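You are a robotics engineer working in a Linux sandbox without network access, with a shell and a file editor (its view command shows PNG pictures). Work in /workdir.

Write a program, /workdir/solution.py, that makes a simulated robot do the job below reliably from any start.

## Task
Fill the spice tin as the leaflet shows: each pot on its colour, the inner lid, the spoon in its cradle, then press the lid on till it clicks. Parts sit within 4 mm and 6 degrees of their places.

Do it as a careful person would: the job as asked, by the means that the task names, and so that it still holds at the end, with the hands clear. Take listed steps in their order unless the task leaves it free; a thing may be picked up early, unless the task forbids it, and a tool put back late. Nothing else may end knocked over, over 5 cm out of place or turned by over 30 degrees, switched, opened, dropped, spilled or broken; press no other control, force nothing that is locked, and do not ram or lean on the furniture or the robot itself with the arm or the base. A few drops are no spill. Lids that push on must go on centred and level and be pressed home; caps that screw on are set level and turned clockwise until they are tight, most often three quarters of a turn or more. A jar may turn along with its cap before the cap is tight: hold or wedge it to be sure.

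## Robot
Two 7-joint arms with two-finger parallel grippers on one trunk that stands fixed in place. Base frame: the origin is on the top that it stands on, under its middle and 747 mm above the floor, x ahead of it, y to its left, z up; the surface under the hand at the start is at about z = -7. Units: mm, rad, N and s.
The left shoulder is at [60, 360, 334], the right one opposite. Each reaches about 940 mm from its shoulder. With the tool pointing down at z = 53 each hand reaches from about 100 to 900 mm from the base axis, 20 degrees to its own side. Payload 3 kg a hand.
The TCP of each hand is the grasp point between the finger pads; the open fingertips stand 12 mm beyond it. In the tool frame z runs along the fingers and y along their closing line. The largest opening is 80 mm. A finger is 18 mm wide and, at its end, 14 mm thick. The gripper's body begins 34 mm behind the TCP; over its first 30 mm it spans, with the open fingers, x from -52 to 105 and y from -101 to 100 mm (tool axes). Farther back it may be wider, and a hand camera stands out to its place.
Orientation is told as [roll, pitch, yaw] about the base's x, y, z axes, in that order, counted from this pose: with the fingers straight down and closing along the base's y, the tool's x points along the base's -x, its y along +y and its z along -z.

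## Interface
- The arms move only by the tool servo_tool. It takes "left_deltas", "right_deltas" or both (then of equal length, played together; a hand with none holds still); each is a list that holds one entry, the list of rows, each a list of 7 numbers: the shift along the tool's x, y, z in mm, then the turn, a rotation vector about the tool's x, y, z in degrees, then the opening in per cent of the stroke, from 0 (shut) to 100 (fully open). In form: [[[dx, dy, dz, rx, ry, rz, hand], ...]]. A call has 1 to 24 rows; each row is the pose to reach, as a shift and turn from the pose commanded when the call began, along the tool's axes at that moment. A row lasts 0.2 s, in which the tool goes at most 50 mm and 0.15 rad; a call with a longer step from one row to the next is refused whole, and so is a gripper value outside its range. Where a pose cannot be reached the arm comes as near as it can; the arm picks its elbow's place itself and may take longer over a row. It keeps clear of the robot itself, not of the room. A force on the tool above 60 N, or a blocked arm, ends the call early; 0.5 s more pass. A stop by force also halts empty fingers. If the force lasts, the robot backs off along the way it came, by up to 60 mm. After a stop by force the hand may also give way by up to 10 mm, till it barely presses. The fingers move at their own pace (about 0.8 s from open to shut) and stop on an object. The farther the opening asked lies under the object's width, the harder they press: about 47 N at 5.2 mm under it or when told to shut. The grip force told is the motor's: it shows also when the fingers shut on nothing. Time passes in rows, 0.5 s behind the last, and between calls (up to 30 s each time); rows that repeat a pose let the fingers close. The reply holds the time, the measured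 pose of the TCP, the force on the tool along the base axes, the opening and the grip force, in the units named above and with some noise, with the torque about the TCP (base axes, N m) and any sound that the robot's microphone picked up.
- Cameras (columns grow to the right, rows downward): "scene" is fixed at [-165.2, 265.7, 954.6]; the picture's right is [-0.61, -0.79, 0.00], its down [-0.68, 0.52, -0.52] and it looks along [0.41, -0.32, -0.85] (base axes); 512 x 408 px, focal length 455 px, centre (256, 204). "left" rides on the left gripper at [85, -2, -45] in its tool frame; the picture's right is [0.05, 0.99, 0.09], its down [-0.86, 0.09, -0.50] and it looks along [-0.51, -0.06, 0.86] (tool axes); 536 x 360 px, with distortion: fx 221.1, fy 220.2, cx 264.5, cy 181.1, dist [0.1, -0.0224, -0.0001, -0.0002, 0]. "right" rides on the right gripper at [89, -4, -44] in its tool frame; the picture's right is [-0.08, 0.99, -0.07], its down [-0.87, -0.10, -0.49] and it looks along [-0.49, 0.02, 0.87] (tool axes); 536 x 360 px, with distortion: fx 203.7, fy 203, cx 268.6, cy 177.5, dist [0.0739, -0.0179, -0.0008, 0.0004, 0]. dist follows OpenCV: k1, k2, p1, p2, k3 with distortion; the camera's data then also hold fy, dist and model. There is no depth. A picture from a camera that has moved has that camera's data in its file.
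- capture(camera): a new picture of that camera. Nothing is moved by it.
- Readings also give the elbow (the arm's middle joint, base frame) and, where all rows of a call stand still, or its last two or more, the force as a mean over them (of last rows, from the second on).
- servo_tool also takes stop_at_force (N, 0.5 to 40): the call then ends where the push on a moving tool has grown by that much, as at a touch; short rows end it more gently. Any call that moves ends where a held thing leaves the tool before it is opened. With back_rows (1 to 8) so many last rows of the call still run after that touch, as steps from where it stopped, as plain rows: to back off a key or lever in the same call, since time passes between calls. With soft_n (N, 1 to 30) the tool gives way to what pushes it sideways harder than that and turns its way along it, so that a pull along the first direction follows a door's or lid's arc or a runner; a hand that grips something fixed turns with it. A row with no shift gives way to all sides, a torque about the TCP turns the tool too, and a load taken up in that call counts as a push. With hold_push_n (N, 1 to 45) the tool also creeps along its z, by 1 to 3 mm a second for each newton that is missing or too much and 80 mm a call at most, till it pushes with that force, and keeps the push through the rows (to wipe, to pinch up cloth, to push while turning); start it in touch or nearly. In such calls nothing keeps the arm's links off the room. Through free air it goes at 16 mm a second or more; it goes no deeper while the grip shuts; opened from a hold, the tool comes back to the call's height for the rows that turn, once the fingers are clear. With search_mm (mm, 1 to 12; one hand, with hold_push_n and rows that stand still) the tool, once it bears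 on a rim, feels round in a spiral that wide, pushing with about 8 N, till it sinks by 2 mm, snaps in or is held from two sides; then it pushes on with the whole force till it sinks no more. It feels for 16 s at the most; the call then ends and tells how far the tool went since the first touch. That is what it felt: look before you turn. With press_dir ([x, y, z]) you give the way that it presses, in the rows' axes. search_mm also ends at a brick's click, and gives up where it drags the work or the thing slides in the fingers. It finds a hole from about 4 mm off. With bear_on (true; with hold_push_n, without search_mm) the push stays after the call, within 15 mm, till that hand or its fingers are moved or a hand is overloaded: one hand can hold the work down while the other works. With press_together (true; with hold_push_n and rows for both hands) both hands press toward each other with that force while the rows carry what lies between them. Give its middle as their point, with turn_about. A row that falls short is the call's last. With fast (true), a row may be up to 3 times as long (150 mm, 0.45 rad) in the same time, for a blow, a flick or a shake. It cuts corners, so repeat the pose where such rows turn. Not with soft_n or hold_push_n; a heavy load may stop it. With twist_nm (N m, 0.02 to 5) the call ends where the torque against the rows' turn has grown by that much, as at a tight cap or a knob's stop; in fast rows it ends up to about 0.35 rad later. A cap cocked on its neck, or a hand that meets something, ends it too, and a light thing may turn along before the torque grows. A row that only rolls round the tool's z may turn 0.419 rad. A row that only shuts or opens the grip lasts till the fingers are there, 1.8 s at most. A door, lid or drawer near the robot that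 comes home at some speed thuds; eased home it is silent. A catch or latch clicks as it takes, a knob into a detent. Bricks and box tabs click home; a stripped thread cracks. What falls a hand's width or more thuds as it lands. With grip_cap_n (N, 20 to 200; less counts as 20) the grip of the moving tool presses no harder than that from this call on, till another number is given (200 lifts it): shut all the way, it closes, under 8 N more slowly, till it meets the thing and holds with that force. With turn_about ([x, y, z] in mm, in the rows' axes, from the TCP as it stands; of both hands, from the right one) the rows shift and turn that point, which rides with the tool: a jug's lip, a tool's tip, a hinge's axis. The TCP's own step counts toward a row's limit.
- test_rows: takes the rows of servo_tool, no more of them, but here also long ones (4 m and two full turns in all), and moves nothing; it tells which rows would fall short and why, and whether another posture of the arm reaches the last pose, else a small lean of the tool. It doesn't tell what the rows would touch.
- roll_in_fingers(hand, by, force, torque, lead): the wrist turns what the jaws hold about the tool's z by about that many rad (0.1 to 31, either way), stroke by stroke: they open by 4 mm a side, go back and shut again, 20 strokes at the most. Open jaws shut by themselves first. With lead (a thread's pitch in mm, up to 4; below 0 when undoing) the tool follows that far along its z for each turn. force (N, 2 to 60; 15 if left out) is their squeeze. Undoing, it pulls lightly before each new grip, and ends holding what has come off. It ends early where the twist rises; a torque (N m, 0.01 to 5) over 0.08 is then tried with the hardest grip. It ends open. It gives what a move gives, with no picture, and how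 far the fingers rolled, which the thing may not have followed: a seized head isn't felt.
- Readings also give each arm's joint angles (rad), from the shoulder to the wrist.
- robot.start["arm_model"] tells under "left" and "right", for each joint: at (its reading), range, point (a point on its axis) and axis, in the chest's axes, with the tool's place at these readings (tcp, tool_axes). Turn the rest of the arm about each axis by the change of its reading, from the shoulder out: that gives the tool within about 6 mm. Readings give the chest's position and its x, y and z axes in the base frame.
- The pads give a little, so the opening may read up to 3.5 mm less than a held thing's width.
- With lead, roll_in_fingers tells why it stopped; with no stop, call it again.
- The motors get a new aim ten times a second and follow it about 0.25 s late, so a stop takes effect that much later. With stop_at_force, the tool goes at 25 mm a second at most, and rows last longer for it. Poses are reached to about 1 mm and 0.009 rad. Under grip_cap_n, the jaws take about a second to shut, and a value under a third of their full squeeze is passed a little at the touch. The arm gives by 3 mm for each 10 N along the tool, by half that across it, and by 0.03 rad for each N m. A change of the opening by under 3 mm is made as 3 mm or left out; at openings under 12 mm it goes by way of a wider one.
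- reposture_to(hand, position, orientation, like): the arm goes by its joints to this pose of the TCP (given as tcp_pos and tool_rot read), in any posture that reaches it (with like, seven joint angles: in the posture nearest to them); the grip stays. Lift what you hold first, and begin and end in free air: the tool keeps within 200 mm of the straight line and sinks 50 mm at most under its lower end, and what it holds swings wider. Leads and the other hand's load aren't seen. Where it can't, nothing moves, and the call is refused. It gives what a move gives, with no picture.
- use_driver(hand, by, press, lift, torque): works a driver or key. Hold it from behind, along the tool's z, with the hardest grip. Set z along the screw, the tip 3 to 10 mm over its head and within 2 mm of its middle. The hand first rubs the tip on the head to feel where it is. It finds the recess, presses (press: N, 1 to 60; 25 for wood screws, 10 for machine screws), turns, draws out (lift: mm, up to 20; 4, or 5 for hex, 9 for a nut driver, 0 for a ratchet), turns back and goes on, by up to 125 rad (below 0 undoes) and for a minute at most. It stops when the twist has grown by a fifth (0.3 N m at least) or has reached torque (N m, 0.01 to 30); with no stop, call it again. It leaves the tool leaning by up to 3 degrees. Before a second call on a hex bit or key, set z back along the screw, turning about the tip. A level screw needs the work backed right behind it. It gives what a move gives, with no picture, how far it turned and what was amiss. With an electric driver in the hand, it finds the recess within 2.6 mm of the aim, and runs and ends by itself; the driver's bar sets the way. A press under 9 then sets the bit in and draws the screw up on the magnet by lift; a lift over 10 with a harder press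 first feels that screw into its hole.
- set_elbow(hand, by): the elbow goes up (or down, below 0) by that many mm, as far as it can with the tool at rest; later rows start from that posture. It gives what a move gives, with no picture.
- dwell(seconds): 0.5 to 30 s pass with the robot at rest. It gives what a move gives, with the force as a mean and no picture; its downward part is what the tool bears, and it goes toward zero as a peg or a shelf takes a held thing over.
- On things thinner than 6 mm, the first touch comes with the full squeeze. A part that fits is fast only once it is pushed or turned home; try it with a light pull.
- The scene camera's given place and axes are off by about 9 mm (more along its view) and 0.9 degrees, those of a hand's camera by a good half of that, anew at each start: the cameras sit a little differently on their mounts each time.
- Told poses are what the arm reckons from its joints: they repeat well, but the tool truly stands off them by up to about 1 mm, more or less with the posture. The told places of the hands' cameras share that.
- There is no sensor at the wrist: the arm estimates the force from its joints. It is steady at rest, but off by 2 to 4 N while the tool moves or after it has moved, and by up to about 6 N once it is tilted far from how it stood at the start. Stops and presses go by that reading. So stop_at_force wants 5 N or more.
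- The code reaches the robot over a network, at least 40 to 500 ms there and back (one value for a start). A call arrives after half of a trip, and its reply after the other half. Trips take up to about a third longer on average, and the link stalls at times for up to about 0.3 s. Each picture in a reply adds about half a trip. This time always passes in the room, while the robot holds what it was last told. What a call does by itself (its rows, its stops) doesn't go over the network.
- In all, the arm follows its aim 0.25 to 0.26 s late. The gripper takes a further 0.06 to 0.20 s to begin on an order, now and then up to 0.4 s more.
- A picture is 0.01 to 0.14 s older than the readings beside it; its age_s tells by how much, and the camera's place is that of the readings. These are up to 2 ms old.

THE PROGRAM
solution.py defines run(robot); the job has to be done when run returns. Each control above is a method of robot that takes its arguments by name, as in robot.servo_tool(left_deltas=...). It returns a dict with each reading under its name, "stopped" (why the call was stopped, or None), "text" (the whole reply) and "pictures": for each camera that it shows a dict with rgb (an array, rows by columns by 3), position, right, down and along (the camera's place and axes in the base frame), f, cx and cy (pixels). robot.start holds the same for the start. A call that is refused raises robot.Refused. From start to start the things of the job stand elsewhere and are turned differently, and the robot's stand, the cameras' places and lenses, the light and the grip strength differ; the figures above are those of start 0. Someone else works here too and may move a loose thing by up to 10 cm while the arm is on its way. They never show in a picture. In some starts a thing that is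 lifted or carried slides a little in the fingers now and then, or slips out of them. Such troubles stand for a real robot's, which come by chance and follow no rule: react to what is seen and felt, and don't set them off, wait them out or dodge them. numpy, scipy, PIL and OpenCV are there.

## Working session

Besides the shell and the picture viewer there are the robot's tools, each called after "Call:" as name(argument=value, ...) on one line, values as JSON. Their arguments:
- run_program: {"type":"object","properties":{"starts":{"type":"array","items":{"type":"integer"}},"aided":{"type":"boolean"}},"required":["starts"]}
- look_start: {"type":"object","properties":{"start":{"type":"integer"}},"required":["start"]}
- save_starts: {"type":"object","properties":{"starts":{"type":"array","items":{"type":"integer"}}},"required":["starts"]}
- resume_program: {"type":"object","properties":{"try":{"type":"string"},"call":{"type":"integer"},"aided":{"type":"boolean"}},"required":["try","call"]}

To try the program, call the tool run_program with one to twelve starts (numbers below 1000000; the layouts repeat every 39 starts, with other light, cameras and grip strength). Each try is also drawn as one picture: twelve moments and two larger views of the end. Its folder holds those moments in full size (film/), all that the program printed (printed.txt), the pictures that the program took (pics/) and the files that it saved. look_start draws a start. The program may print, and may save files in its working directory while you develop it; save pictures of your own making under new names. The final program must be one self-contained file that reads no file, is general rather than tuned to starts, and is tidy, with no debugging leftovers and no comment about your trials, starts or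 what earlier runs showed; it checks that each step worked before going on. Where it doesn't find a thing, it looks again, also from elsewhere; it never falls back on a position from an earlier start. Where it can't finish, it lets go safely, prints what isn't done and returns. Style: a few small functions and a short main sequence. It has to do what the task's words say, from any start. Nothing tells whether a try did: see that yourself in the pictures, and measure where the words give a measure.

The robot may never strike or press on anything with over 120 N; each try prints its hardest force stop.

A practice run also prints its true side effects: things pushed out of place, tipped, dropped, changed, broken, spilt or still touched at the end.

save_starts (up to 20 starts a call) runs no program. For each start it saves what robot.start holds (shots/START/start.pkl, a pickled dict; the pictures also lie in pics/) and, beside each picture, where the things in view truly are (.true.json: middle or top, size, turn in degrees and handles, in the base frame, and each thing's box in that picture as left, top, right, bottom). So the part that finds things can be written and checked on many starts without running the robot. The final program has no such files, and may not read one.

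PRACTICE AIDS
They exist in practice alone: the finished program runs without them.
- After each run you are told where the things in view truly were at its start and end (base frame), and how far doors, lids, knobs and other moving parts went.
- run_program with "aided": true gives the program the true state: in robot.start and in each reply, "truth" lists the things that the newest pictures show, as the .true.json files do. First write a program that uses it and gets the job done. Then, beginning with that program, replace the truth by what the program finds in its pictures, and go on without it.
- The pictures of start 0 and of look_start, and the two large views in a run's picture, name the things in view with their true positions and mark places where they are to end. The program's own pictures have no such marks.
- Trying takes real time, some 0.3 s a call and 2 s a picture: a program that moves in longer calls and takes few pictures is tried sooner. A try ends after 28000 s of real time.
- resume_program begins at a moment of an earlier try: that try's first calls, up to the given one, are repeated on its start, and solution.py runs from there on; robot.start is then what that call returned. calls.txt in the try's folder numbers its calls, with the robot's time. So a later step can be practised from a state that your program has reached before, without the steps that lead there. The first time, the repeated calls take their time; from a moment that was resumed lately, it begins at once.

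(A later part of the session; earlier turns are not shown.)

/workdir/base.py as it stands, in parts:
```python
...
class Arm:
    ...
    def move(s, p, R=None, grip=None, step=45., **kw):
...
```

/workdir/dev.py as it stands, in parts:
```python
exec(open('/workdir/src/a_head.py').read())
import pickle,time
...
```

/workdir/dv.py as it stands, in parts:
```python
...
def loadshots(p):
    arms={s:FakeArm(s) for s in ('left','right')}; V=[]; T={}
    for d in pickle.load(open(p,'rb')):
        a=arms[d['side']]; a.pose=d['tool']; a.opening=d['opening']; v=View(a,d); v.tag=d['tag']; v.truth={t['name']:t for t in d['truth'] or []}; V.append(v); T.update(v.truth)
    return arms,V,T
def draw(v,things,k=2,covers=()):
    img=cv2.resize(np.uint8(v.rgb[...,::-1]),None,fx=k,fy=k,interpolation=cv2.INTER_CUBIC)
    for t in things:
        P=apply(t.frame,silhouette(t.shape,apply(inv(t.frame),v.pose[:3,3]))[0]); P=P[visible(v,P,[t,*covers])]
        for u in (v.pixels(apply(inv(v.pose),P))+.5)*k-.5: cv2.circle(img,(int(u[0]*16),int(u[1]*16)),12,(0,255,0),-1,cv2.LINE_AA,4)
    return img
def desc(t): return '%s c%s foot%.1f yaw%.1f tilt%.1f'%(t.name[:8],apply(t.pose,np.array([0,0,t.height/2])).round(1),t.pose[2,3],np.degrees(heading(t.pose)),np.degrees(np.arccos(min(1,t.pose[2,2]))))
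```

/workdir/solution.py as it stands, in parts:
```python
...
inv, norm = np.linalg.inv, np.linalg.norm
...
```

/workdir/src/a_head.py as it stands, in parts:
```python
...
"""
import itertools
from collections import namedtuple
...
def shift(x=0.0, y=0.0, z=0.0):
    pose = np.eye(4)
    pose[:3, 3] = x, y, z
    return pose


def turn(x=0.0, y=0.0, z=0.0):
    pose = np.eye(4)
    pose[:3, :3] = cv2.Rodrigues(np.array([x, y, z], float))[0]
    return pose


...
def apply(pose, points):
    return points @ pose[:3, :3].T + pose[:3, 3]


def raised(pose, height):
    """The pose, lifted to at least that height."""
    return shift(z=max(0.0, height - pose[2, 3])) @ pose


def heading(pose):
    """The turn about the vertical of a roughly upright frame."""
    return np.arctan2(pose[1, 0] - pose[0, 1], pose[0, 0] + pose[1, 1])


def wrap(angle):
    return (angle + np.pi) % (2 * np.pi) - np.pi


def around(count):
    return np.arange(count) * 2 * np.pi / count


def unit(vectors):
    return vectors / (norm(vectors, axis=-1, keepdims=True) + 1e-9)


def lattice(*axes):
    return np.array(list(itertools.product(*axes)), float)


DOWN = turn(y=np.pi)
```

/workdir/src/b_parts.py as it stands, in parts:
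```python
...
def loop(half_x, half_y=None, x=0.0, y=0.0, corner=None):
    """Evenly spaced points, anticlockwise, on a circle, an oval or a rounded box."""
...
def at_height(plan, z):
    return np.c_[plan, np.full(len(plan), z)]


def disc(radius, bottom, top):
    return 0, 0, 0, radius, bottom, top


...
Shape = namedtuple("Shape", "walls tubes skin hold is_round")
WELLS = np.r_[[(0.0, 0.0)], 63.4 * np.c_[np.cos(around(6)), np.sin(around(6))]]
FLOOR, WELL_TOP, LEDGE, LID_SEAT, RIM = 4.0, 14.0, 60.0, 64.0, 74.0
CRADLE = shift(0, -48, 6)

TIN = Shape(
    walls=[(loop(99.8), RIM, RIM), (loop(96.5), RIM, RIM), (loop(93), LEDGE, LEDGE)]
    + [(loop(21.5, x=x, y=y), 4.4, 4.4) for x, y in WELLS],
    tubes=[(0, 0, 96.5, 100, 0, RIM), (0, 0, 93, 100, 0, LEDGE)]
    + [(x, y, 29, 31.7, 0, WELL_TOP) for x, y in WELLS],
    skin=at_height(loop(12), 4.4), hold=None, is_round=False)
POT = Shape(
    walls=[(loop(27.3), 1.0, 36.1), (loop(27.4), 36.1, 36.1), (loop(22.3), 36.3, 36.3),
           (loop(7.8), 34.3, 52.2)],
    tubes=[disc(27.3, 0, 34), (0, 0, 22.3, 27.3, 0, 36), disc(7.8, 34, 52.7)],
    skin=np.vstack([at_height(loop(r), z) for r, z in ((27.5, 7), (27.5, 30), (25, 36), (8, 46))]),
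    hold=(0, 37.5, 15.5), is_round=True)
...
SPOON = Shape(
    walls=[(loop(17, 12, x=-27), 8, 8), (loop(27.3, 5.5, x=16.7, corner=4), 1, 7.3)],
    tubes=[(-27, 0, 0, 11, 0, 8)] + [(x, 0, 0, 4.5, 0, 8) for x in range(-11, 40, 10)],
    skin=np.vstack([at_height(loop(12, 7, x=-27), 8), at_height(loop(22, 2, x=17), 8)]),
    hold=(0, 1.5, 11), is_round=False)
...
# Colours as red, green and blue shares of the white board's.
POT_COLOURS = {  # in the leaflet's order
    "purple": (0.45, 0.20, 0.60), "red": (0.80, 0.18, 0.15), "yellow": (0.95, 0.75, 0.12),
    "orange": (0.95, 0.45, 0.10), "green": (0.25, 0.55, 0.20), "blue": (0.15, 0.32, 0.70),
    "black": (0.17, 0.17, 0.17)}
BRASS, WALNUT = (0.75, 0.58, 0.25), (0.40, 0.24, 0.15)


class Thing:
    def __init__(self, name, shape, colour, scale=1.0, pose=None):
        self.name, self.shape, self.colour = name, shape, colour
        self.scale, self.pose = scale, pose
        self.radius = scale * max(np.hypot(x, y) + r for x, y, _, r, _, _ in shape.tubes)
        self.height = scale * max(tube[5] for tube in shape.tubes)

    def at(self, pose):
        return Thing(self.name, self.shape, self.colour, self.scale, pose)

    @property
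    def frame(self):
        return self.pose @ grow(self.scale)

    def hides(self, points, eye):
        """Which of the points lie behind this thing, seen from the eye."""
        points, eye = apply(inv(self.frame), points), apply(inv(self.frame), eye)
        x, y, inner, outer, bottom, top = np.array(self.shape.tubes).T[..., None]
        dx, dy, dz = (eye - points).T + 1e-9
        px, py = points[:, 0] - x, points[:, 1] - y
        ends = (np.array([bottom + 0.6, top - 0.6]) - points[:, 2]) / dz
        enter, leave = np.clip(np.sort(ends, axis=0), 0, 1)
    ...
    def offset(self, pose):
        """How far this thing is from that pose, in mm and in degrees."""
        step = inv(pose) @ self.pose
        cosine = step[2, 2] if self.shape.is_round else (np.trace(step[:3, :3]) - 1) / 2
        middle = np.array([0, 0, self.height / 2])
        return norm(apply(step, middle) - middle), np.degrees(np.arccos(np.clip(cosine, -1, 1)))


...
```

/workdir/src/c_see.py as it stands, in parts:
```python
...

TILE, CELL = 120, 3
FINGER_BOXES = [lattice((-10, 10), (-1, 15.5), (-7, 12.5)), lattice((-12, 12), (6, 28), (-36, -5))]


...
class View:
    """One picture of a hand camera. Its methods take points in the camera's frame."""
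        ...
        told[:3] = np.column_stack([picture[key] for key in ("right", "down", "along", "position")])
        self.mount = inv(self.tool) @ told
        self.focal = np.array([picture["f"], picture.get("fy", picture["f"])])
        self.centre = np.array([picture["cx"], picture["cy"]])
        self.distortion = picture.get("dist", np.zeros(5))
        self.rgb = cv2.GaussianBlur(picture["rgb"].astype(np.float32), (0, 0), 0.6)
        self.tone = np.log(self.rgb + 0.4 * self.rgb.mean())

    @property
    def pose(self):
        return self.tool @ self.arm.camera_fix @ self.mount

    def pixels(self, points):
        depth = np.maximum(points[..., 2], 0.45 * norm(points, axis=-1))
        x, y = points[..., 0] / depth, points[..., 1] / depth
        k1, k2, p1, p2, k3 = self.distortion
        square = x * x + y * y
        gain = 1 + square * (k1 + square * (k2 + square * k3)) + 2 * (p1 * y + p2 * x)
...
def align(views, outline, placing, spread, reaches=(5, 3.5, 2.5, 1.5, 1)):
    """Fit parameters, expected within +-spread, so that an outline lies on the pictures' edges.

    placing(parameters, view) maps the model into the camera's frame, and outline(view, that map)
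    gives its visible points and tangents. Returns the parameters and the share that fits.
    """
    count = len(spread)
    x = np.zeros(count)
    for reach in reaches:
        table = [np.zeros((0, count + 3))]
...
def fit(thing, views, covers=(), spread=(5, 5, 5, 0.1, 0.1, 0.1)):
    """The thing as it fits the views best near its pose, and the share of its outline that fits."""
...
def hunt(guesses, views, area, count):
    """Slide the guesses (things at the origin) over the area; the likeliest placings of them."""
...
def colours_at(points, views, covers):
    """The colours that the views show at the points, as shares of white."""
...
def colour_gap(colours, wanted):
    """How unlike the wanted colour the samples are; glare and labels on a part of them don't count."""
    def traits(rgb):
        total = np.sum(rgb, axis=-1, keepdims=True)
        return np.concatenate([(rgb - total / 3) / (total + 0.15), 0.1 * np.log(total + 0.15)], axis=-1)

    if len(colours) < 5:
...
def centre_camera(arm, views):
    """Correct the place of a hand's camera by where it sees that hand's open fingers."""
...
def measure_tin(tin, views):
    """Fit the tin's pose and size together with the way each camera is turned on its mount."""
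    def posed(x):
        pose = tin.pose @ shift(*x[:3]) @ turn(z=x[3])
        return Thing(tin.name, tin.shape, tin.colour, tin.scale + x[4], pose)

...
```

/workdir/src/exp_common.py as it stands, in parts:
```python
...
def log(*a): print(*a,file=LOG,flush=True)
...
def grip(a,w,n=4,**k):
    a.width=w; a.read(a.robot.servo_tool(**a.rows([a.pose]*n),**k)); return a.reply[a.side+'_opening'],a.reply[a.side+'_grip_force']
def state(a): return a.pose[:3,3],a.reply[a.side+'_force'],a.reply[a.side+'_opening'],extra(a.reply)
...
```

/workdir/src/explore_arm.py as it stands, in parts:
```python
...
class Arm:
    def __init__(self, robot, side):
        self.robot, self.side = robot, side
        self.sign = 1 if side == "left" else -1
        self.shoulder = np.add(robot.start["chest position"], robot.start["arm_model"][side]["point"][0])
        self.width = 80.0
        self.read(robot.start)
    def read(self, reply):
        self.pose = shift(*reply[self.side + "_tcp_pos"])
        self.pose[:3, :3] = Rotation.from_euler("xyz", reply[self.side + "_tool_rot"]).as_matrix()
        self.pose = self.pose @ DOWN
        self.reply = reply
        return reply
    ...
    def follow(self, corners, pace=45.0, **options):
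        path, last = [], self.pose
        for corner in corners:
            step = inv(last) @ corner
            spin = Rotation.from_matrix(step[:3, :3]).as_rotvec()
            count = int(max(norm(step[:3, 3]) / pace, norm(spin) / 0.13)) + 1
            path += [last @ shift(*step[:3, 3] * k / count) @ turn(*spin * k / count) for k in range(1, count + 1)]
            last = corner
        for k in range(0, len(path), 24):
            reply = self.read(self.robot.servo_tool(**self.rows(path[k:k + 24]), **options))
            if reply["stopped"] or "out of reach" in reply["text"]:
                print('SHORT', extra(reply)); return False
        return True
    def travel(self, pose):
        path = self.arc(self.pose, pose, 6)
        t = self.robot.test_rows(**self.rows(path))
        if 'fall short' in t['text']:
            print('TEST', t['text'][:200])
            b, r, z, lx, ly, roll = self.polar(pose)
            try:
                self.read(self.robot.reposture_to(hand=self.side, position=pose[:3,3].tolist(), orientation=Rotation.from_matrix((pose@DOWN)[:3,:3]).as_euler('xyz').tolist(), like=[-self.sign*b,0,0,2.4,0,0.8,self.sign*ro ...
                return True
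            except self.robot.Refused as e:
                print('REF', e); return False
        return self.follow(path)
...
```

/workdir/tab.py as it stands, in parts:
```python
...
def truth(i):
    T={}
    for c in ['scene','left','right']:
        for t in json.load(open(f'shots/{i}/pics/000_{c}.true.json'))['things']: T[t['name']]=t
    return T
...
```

```bash
cd /workdir && python3 - <<'E'
s=open('src/b_parts.py').read()
old=s[s.index('POT_COLOURS = {'):s.index('    @property\n    def frame')]
new='''POT_COLOURS = {  # in the leaflet's order
    "purple": (0.54, 0.37, 0.66), "red": (0.74, 0.29, 0.28), "yellow": (0.94, 0.81, 0.27),
    "orange": (0.95, 0.53, 0.28), "green": (0.36, 0.57, 0.33), "blue": (0.33, 0.47, 0.79),
    "black": (0.29, 0.29, 0.29)}
BRASS, WALNUT = (0.74, 0.62, 0.29), (0.50, 0.38, 0.30)


class Thing:
    def __init__(self, name, shape, scale=1.0, pose=None, colour=None, seat=None):
        self.name, self.shape, self.scale, self.pose = name, shape, scale, pose
        self.colour, self.seat = colour, seat
        self.radius = scale * max(np.hypot(x, y) + r for x, y, _, r, _, _ in shape.tubes)
        self.height = scale * max(tube[5] for tube in shape.tubes)

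    def at(self, pose):
        twin = copy.copy(self)
        twin.pose = pose
        return twin

    @property
    def middle(self):
        return apply(self.pose, np.array([0, 0, self.height / 2]))

    @property
    def corners(self):
        return apply(self.frame, np.vstack([at_height(plan, z) for plan, *ends in self.shape.walls for z in ends]))

'''
s=s.replace(old,new)
s=s.replace('''        middle = np.array([0, 0, self.height / 2])
        return norm(apply(step, middle) - middle), np.degrees''','''        return norm(self.middle - self.at(pose).middle), np.degrees''')
s=s.replace("tubes=[(0, 0, 96.5, 100, 0, RIM), (0, 0, 93, 100, 0, LEDGE)]","tubes=[(0, 0, 96.5, 100, 0, RIM), (0, 0, 93, 100, 0, LEDGE), disc(93, -20, FLOOR)]")
s=s.replace("CRADLE = shift(0, -48, 6)","CRADLE = shift(0, -48, LEDGE + 6)\nBOARD = 12.0")
s+='''

def restings(thing, levels, tilts=()):
    """The ways in which a thing may rest on those levels: upright, or at one of the tilts."""
    slants = [np.eye(4)] + [turn(tilt * np.cos(way), tilt * np.sin(way)) for tilt in tilts for way in around(8)]
    yaws = around(1 if thing.shape.is_round else 24)
    turned = [thing.at(slant @ turn(z=yaw)) for slant in slants for yaw in yaws]
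    return [one.at(shift(z=level - one.corners[:, 2].min()) @ one.pose) for one in turned for level in levels]


def joined(tin, contents):
    """The tin and the parts in it as one thing."""
    walls, tubes = list(TIN.walls), list(TIN.tubes)
    for part in contents:
        (x, y, _), z = apply(inv(tin.frame), part.middle), part.seat[2, 3]
        walls += [(plan + (x, y), bottom + z, top + z) for plan, bottom, top in part.shape.walls]
        tubes += [np.add(tube, (x, y, 0, 0, z, z)) for tube in part.shape.tubes]
    return Thing(tin.name, TIN._replace(walls=walls, tubes=tubes), tin.scale, tin.pose)
'''
open('src/b_parts.py','w').write(s)

s=open('src/a_head.py').read()
s=s.replace("import itertools","import copy\nimport itertools")
open('src/a_head.py','w').write(s)

s=open('src/c_see.py').read()
s=s.replace("Thing(tin.name, tin.shape, tin.colour, tin.scale + x[4], pose)","Thing(tin.name, TIN, tin.scale + x[4], pose)")
s=s.replace('''        total = np.sum(rgb, axis=-1, keepdims=True)
        return np.concatenate([(rgb - total / 3) / (total + 0.15), 0.1 * np.log(total + 0.15)], axis=-1)
''','''        grey = np.mean(rgb, axis=-1, keepdims=True)
        hue = (rgb - grey) / np.hypot(norm(rgb - grey, axis=-1, keepdims=True), 0.17)
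        return np.concatenate([hue, 0.45 * np.log(grey + 0.15)], axis=-1)
''')
s+='''

def read_wells(tin, views):
    """The tin, turned as in the leaflet, and the seat of each colour in it."""
    for arm in {view.arm for view in views}:
        own = [view for view in views if view.arm is arm]
        board = colours_at(apply(tin.frame, at_height(loop(125), 0)), own, [tin])
        arm.white = arm.white * np.median(board[board[:, 2] >= np.median(board[:, 2])], axis=0)
    floors = [colours_at(apply(tin.frame @ shift(*well), TIN.skin), views, [tin]) for well in WELLS]
    gaps = [[colour_gap(floor, colour) for floor in floors] for colour in POT_COLOURS.values()]
    wells = dict(zip(POT_COLOURS, at_height(WELLS, FLOOR)[linear_sum_assignment(gaps)[1]]))
    facing = turn(z=np.arctan2(wells["orange"][1], wells["orange"][0]))
    return tin.at(tin.pose @ facing), {name: shift(*apply(inv(facing), well)) for name, well in wells.items()}


def mismatch(thing, colour, views, covers):
    """How unlike that colour the thing looks, counting it against it if a pot's colour is nearer."""
    if colour is None:
        return 0.0
    seen = colours_at(apply(thing.frame, thing.shape.skin), views, [thing, *covers])
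    gap, rival = colour_gap(seen, colour), min(colour_gap(seen, other) for other in POT_COLOURS.values())
    return gap + (gap - rival if thing.shape is POT else 0)


def clashes(thing, other):
    sunk = np.mean(other.distance(thing.corners) < -3)
    return sunk > 0.15 or (thing.shape is other.shape and norm(thing.middle - other.middle) < 1.3 * thing.radius)


def search(group, guesses, views, area, known):
    """Look for things of one shape in an area; the poses of those that are found."""
    fits = [fit(fit(rough, views, known)[0], views, known) for rough in hunt(guesses, views, area, 9 + 6 * len(group))]
    found, costs = [], []
    for one, score in sorted(fits, key=lambda pair: -pair[1]):
        if score > FAIR_FIT and not any(clashes(one, other) for other in known + found):
            gaps = np.array([mismatch(one, thing.colour, views, known) for thing in group])
            if gaps.min() < COLOUR_GAP:
                found.append(one)
                costs.append(np.where(gaps < COLOUR_GAP, gaps - 2 * score, 9))
    pairs = zip(*linear_sum_assignment(np.reshape(costs, (-1, len(group)))))
    return {group[k]: found[n].pose for n, k in pairs if costs[n][k] < 9}
'''
s=s.replace("TILE, CELL = 120, 3\n","TILE, CELL = 120, 3\nGOOD_FIT, FAIR_FIT, COLOUR_GAP = 0.5, 0.38, 0.5\n")
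open('src/c_see.py','w').write(s)
E
cat > src/d_arm.py <<'E'


# ---------------------------------------------------------------- moving

class Trouble(Exception):
    """A step did not work out."""


def hand_points(opening):
    """Points on the fingers, the gripper's body, the camera and the wrist (tool frame)."""
    fingers = [(x, side * (opening / 2 + y), z) for x in (-9, 9) for side in (-1, 1)
               for y, z in ((14, 6), (15, -5), (20, -13), (25, -21), (26, -30))]
    return np.vstack([fingers, lattice((-20, 20), range(-98, 99, 7), [-34]),
                      lattice((-32, 32), range(-100, 101, 20), (-52, -85)),
                      lattice(range(62, 123, 12), (-22, 0, 22), [-38]), lattice((-52, 120), (-20, 20), (-55, -80)),
                      lattice((-45, 45), (-45, 45), (-130, -200, -270))])


class Arm:
    def __init__(self, robot, side):
        self.robot, self.side, self.sign = robot, side, 1 if side == "left" else -1
        self.shoulder = np.add(robot.start["chest position"], robot.start["arm_model"][side]["point"][0])
        self.camera_fix, self.white = np.eye(4), np.ones(3)
        self.width = 80.0
        self.read(robot.start)

    def read(self, reply):
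        self.pose = shift(*reply[self.side + "_tcp_pos"])
        self.pose[:3, :3] = Rotation.from_euler("xyz", reply[self.side + "_tool_rot"]).as_matrix() @ DOWN[:3, :3]
        self.opening, self.text, self.view = reply[self.side + "_opening"], reply["text"], None
        return reply

    def look(self):
        self.view = self.view or View(self, self.robot.capture(camera=self.side)["pictures"][self.side])
        return self.view

    def rows(self, poses):
        steps = inv(self.pose) @ np.array(poses)
        turns = Rotation.from_matrix(steps[:, :3, :3]).as_rotvec(degrees=True)
        return {self.side + "_deltas": [np.c_[steps[:, :3, 3], turns, [self.width / 0.8] * len(steps)].tolist()]}

    def can_follow(self, poses):
        try:
            return "fall short" not in self.robot.test_rows(**self.rows(poses))["text"]
        except self.robot.Refused:
            return False

    def follow(self, corners, pace=45.0, **options):
        """Go through the poses, by pace mm a row. True if a touch that was asked for ends the move."""
        path = [self.pose]
        for corner in corners:
            last, step = path[-1], inv(path[-1]) @ corner
            spin = Rotation.from_matrix(step[:3, :3]).as_rotvec()
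            count = int(max(norm(step[:3, 3]) / pace, norm(spin) / 0.13)) + 1
            path += [last @ shift(*step[:3, 3] * k) @ turn(*spin * k) for k in np.arange(1, count + 1) / count]
        for k in range(1, len(path), 24):
            stopped = self.read(self.robot.servo_tool(**self.rows(path[k:k + 24]), **options))["stopped"]
            if stopped and "as was asked" in self.text:
                return True
            if stopped or "out of reach" in self.text:
                raise Trouble(f"the {self.side} arm stopped: {stopped or 'out of reach'}")
        return False

    def grip(self, width):
        self.width = width
        self.read(self.robot.servo_tool(**self.rows([self.pose] * 3)))

    def polar(self, pose):
        """A pose as bearing, radius, height, two leans and the roll, seen from the shoulder."""
        x, y, _ = pose[:3, 3] - self.shoulder
        local = turn(z=-np.arctan2(y, x)) @ pose @ DOWN
        roll = wrap(heading(local) + self.sign * np.pi / 4) - self.sign * np.pi / 4
        lean = Rotation.from_matrix((local @ turn(z=-roll))[:3, :3]).as_rotvec()
        return np.array([np.arctan2(y, x), np.hypot(x, y), pose[2, 3], lean[0], lean[1], roll])

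    def unpolar(self, bearing, radius, z, lean_x, lean_y, roll):
        place = shift(*self.shoulder[:2]) @ turn(z=bearing) @ shift(radius, 0, z)
        return place @ turn(lean_x, lean_y) @ turn(z=roll) @ DOWN

    def route(self, start, end, berth=320):
        """Poses along the straight way, bent so that it gives the shoulder a berth."""
        first, last = self.polar(start), self.polar(end)
        share, sweep = np.arange(1, 7) / 6, (last[0] - first[0]) / np.pi
        way = first + np.outer(share, last - first)
        chord = np.sinc(sweep) / sum(k * np.sinc(k * sweep) / r for k, r in ((1 - share, first[1]), (share, last[1])))
        swerve = 400 * np.minimum(share, 1 - share) * min(1, 3 * abs(sweep) + abs(last[5] - first[5]) / 2)
        way[:, 1] = np.maximum(chord, np.minimum(way[:, 1] + swerve, berth))
        return [self.unpolar(*row) for row in way]

    def strain(self, poses):
        """How awkward the poses are for the arm; infinite where they are out of its reach."""
        axes = np.swapaxes(poses[..., :3, :3], -1, -2)
        flange = poses[..., :3, 3] - 207 * axes[..., 2, :] - self.shoulder
        outward = unit(np.einsum("...ij,...j", axes[..., :2, :2], flange[..., :2]))
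        reach = norm(flange - 88 * np.einsum("...i,...ij", outward, axes[..., :2, :]), axis=-1)
        roll = np.abs(wrap(np.arctan2(-outward[..., 1], -outward[..., 0]) + self.sign * np.pi / 4))
        cost = ((reach - np.clip(reach, 260, 650)) / 25) ** 2 + (roll / 2) ** 4
        return np.where((reach > 188) & (reach < 708) & (roll < 2.75), cost, np.inf)

    def reposture(self, pose, twist=0.0):
        """Go by the joints, elbow up, with the shoulder twisted against the upper arm by that much."""
        bearing, *_, roll = self.polar(pose)
        try:
            self.read(self.robot.reposture_to(
                hand=self.side, position=pose[:3, 3].tolist(),
                orientation=Rotation.from_matrix((pose @ DOWN)[:3, :3]).as_euler("xyz").tolist(),
                like=[twist - self.sign * bearing, 0, -twist, 2.3, 0, 0.85, self.sign * roll]))
        except self.robot.Refused as refusal:
            raise Trouble(f"the {self.side} arm finds no way: {refusal}") from refusal
E
cat > src/e_bench.py <<'E'


# ---------------------------------------------------------------- the workplace

AREA = (60, -780), (660, 900)
# Where the left camera looks to cover the table: x, y, distance, yaw, pitch. The right one mirrors it.
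SIGHTS = [(340, 650, 380, 1.2, 0.3), (340, 560, 400, 0, 0.5), (360, 330, 400, 0.9, 0.4),
          (320, 200, 340, 0, 0.75), (340, 0, 380, -1.4, 0.5)]
LEANS = np.radians([0, -10, 10, 20, 30, -30, 45, 70])
PEDESTAL = Shape([], [disc(85, -400, -180), disc(70, -400, 80)], None, None, True)


def viewpoint(target, distance, yaw, pitch):
    """The tool pose from which the hand's camera faces the target."""
    return shift(*target) @ turn(z=yaw) @ turn(y=pitch) @ DOWN @ shift(0.5 * distance - 87, 0, 45 - 0.87 * distance)


def grips(part):
    """The tool poses that hold a part (in its frame), by lean and by yaw."""
    x, tips, _ = part.scale * np.array(part.shape.hold)
    return np.array([[shift(x, 0, tips + 12 * np.cos(lean) + 8 * np.sin(abs(lean))) @ turn(z=yaw) @ turn(y=lean) @ DOWN
                      for yaw in around(2 if part.shape is SPOON else 24)] for lean in LEANS])


class Bench:
    """The two arms, of which one works while the other stands aside, and what is known of the things."""

    def __init__(self, robot):
        self.arms = [Arm(robot, "right"), Arm(robot, "left")]
        self.arm, self.aside = None, []
        self.tin, self.parts, self.seated = None, [], []
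        self.held, self.taken_at = None, None

    def known(self, *left_out):
        return [thing for thing in [self.tin, *self.parts]
                if thing and thing.pose is not None and thing not in left_out]

    def seat(self, part):
        return self.tin.pose @ shift(*self.tin.scale * part.seat[:3, 3])

    def above(self, pose, margin=0.0):
        """The tool pose, lifted so that a held part passes over the tin."""
        return raised(pose, self.tin.pose[2, 3] + 130 * self.tin.scale + 12 + margin)

    def crowding(self, poses, opening, things):
        """How near the hand comes to anything at these poses; infinite where it would touch."""
        points = hand_points(opening) @ np.swapaxes(poses[..., :3, :3], -1, -2) + poses[..., None, :3, 3]
        _, behind, up = np.moveaxis(apply(inv(self.layout), points), -1, 0)
        leaflet = 205 + 0.45 * up - behind
        pedestals = [Thing("robot", PEDESTAL, pose=shift(*arm.shoulder)) for arm in self.arms]
        gap = np.min([up + BOARD, np.maximum(leaflet, 4 + leaflet / 30)]
                     + [thing.distance(points) for thing in things + pedestals], axis=(0, -1))
        return np.where(gap > 2, 30 / np.maximum(gap - 1, 1), np.inf)

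    def costs(self, arm, part, pose):
        """The cost of each grip on a part that lies at this pose."""
        tools = pose @ grips(part)
        lifted = np.array([[self.above(tool) for tool in row] for row in tools])
        near = [thing for thing in self.known(part) if thing.distance(pose[:3, 3]) < 280]
        crowding = self.crowding(tools, part.shape.hold[2] + 12, near + [part.at(pose)])
        return np.maximum(arm.strain(tools), arm.strain(lifted)) + crowding + 6 * LEANS[:, None] ** 2

    def options(self, arm, part, goal):
        """The ways to move a part to the goal, best first: cost, tool pose to take it, tool pose to leave it."""
        holds = grips(part)
        total = self.costs(arm, part, part.pose)[:, :, None] + self.costs(arm, part, goal)[:, None]
        if part.shape.is_round:
            total += 0.3 * np.abs(wrap(around(24) + heading(goal) - around(24)[:, None] - heading(part.pose)))
        else:
            total += np.where(np.eye(holds.shape[1]), 0, np.inf)
        ranked = sorted((total[lean, i, j], lean, i, j) for lean, i, j in np.argwhere(np.isfinite(total)))
        return [(cost, part.pose @ holds[lean, i], goal @ holds[lean, j]) for cost, lean, i, j in ranked]

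    def plan(self, part, goal):
        """The best of those ways that the working arm can go."""
        arm, options = self.arm, self.options(self.arm, part, goal)
        for rank in np.unique(np.geomspace(1, len(options), 30).astype(int)) if options else []:
            _, take, leave = options[rank - 1]
            over = self.above(take)
            if arm.can_follow([*arm.route(arm.pose, over), take, over, *arm.route(over, self.above(leave)), leave]):
                return take, leave
        raise Trouble(f"the {arm.side} arm can't move the {part.name}")

    def travel(self, pose):
        """Bring the working hand to a pose that lies above the things."""
        arm = self.arm
        for berth in (320, 400):
            route = arm.route(arm.pose, pose, berth)
            if arm.can_follow(route):
                arm.follow(route, pace=30 if self.held else 45)
                return
        arm.follow([raised(arm.pose, 230)])
        arm.reposture(raised(pose, 230))
        arm.follow([pose])

    def stand_aside(self, arm):
        self.arm = arm
        arm.follow([raised(arm.pose, 230)])
        self.travel(arm.unpolar(1.3 * arm.sign, 480, 290, 0, 0, 0))
        arm.reposture(arm.pose, twist=1.9)
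        self.arm, self.aside = None, self.aside + [arm]

    def use(self, arm):
        for other in self.arms:
            if other is not arm and other not in self.aside:
                self.stand_aside(other)
        if arm in self.aside:
            self.aside.remove(arm)
            arm.reposture(arm.pose)
        self.arm = arm

    def look_at(self, target, slant=0.0, distance=270):
        """A picture of the target, taken from about that angle beside the line from the shoulder."""
        arm, tries = self.arm, lattice(around(24) - np.pi, (-0.4, -0.15, 0.1, 0.35, 0.6))
        bearing = arm.polar(shift(*target) @ DOWN)[0]
        poses = np.array([self.above(viewpoint(target, distance, bearing + yaw, pitch)) for yaw, pitch in tries])
        cost = arm.strain(poses) + self.crowding(poses, 80, []) + (tries - (slant, 0.25)) ** 2 @ (3, 8)
        self.travel(poses[np.argmin(cost)])
        return arm.look()

    def survey(self, sights=SIGHTS):
        views = []
        for arm in self.arms:
            self.use(arm)
            for x, y, distance, yaw, pitch in sights:
                self.travel(viewpoint((x, arm.sign * y, 0), distance, arm.sign * yaw, pitch))
                views.append(arm.look())
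        return views
E
```

```text
(no output)
```

```bash
cd /workdir && cat > tmp/t3.py <<'E'
import sys; sys.path.insert(0,'/workdir')
from dv import *
arms0,V,T=loadshots('runs/006_start0/shots.pkl')
for a in arms0.values(): centre_camera(a,[v for v in V if v.arm is a])
tin=Thing('tin',TIN,1.08,shift(331,-82,5)@turn(z=np.radians(-28)))
tin,sc=measure_tin(tin,V); tin,seats=read_wells(tin,V); print(desc(tin),{k:v[:2,3].round().tolist() for k,v in seats.items()})
arms,W,T=loadshots('runs/007_start0/shots.pkl')
for s in arms: arms[s].camera_fix=arms0[s].camera_fix; arms[s].white=arms0[s].white
print([(i,v.tag) for i,v in enumerate(W)])
tiles=[]
def tp(t,S): 
    p=Thing(t['name'],S,tin.scale); return p.at(shift(*t['centre'][:2],t['centre'][2]-p.height/2)@turn(z=np.radians(t['yaw'])))
for i,n,S in [(0,'orange',POT),(4,'orange',POT),(8,'red',POT),(9,'red',POT),(10,'red',POT),(14,'black',POT),(15,'black',POT),(16,'black',POT),(18,'blue',POT),(20,'inner',INNER_LID),(21,'inner',INNER_LID),(22,'inner',INNER_LID),(27,'tin lid',LID),(28,'tin lid',LID),(29,'tin lid',LID)]:
    v=W[i]; t=[x for k,x in v.truth.items() if n in k][0]; p=tp(t,S)
    q,sc=fit(p.at(shift(1.5,-1,1.5)@p.pose),[v],[tin],(3,3,3,.08,.08,.05)); t2,s2=fit(tin,[v],[q],(5,5,0,0,0,.05))
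    print(i,v.tag,t['centre'],t['tilt'],desc(q),round(sc,2),round(mismatch(q,POT_COLOURS.get(n,WALNUT if S is LID else POT_COLOURS['black']),[v],[tin]),2),'|',desc(t2),round(s2,2))
    tiles.append(draw(v,[q,t2],1,[q,t2]))
cv2.imwrite('tmp/a.png',np.vstack([np.hstack(tiles[k:k+3]) for k in range(0,15,3)]))
E
python3 tmp/t3.py
```

```text
tin c[331.5 -81.7  44.6] foot4.5 yaw-87.6 tilt0.0 {'purple': [0.0, 0.0], 'red': [-32.0, 55.0], 'yellow': [32.0, 55.0], 'orange': [63.0, -0.0], 'green': [-63.0, 0.0], 'blue': [32.0, -55.0], 'black': [-32.0, -55.0]}
[(0, 'held'), (1, 'held'), (2, 'held'), (3, 'held'), (4, 'held'), (5, 'above'), (6, 'pre'), (7, 'after'), (8, 'above'), (9, 'pre'), (10, 'after'), (11, 'above'), (12, 'pre'), (13, 'after'), (14, 'above'), (15, 'pre'), (16, 'after'), (17, 'above'), (18, 'pre'), (19, 'after'), (20, 'above'), (21, 'pre'), (22, 'after'), (23, 'above'), (24, 'pre'), (25, 'touch'), (26, 'after'), (27, 'above'), (28, 'pre'), (29, 'after')]
0 held [469.0, 184.0, 77.0] 0 orange s c[469.3 184.9  77.6] foot49.1 yaw15.0 tilt1.2 0.83 0.13 | tin c[331.5 -81.7  44.6] foot4.5 yaw-87.6 tilt0.0 0.0
4 held [471.0, 190.0, 74.0] 0 orange s c[471.  191.   74.1] foot45.6 yaw12.0 tilt0.8 0.74 0.11 | tin c[331.5 -81.7  44.6] foot4.5 yaw-87.6 tilt0.0 0.0
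8 above [391.0, -45.0, 137.0] 0 red spic c[391.8 -44.5 137.6] foot109.1 yaw140.0 tilt1.0 0.76 0.19 | tin c[331.4 -81.6  44.6] foot4.5 yaw-87.6 tilt0.0 0.84
9 pre [390.0, -46.0, 52.0] 0 red spic c[389.7 -45.   53. ] foot24.5 yaw140.0 tilt1.0 0.81 0.18 | tin c[331.7 -81.4  44.6] foot4.5 yaw-87.6 tilt0.0 0.56
10 after [390.0, -46.0, 37.0] 0 red spic c[389.9 -45.4  38.6] foot10.0 yaw140.0 tilt0.5 0.88 0.19 | tin c[331.9 -81.4  44.6] foot4.5 yaw-87.5 tilt0.0 0.87
14 above [274.0, -51.0, 138.0] 0 black sp c[274.2 -50.9 138.5] foot110.0 yaw96.0 tilt0.6 0.73 0.19 | tin c[331.8 -81.7  44.6] foot4.5 yaw-87.6 tilt0.0 0.8
15 pre [273.0, -51.0, 53.0] 0 black sp c[274.8 -50.8  53.4] foot25.0 yaw96.0 tilt6.0 0.41 0.25 | tin c[332.1 -81.7  44.6] foot4.5 yaw-88.1 tilt0.0 0.74
16 after [271.0, -51.0, 37.0] 0 black sp c[271.4 -50.3  37.4] foot8.9 yaw95.0 tilt1.0 0.64 0.16 | tin c[331.9 -81.7  44.6] foot4.5 yaw-87.5 tilt0.0 0.77
18 pre [273.0, -119.0, 53.0] 0 blue spi c[ 274.7 -116.3   55.5] foot27.2 yaw-147.0 tilt6.6 0.27 0.39 | tin c[331.6 -81.8  44.6] foot4.5 yaw-88.1 tilt0.0 0.7
20 above [332.0, -81.0, 135.0] 0 flat inn c[331.1 -81.4 135.8] foot125.9 yaw-88.5 tilt0.5 0.75 0.18 | tin c[331.5 -81.7  44.6] foot4.5 yaw-87.6 tilt0.0 0.0
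21 pre [331.0, -81.0, 99.0] 0 flat inn c[330.3 -82.3  99.9] foot90.0 yaw-88.9 tilt0.8 0.67 0.2 | tin c[331.1 -82.3  44.6] foot4.5 yaw-87.4 tilt0.0 0.59
22 after [332.0, -82.0, 79.0] 0 flat inn c[331.6 -82.9  80.3] foot70.4 yaw-89.4 tilt0.3 0.67 0.09 | tin c[330.9 -82.1  44.6] foot4.5 yaw-87.5 tilt0.0 0.81
27 above [332.0, -82.0, 157.0] 0 spice ti c[331.4 -82.8 157.3] foot133.5 yaw2.0 tilt0.6 0.52 0.51 | tin c[331.5 -81.7  44.6] foot4.5 yaw-87.6 tilt0.0 0.0
28 pre [332.0, -81.0, 114.0] 0 spice ti c[330.8 -82.3 113.6] foot89.8 yaw3.0 tilt0.5 0.58 0.52 | tin c[331.5 -81.7  44.6] foot4.5 yaw-87.6 tilt0.0 0.0
29 after [331.0, -81.0, 97.0] 0 spice ti c[330.9 -82.4  96.4] foot72.6 yaw3.0 tilt0.5 0.77 0.17 | tin c[331.5 -81.7  44.6] foot4.5 yaw-87.6 tilt0.0 0.0
```

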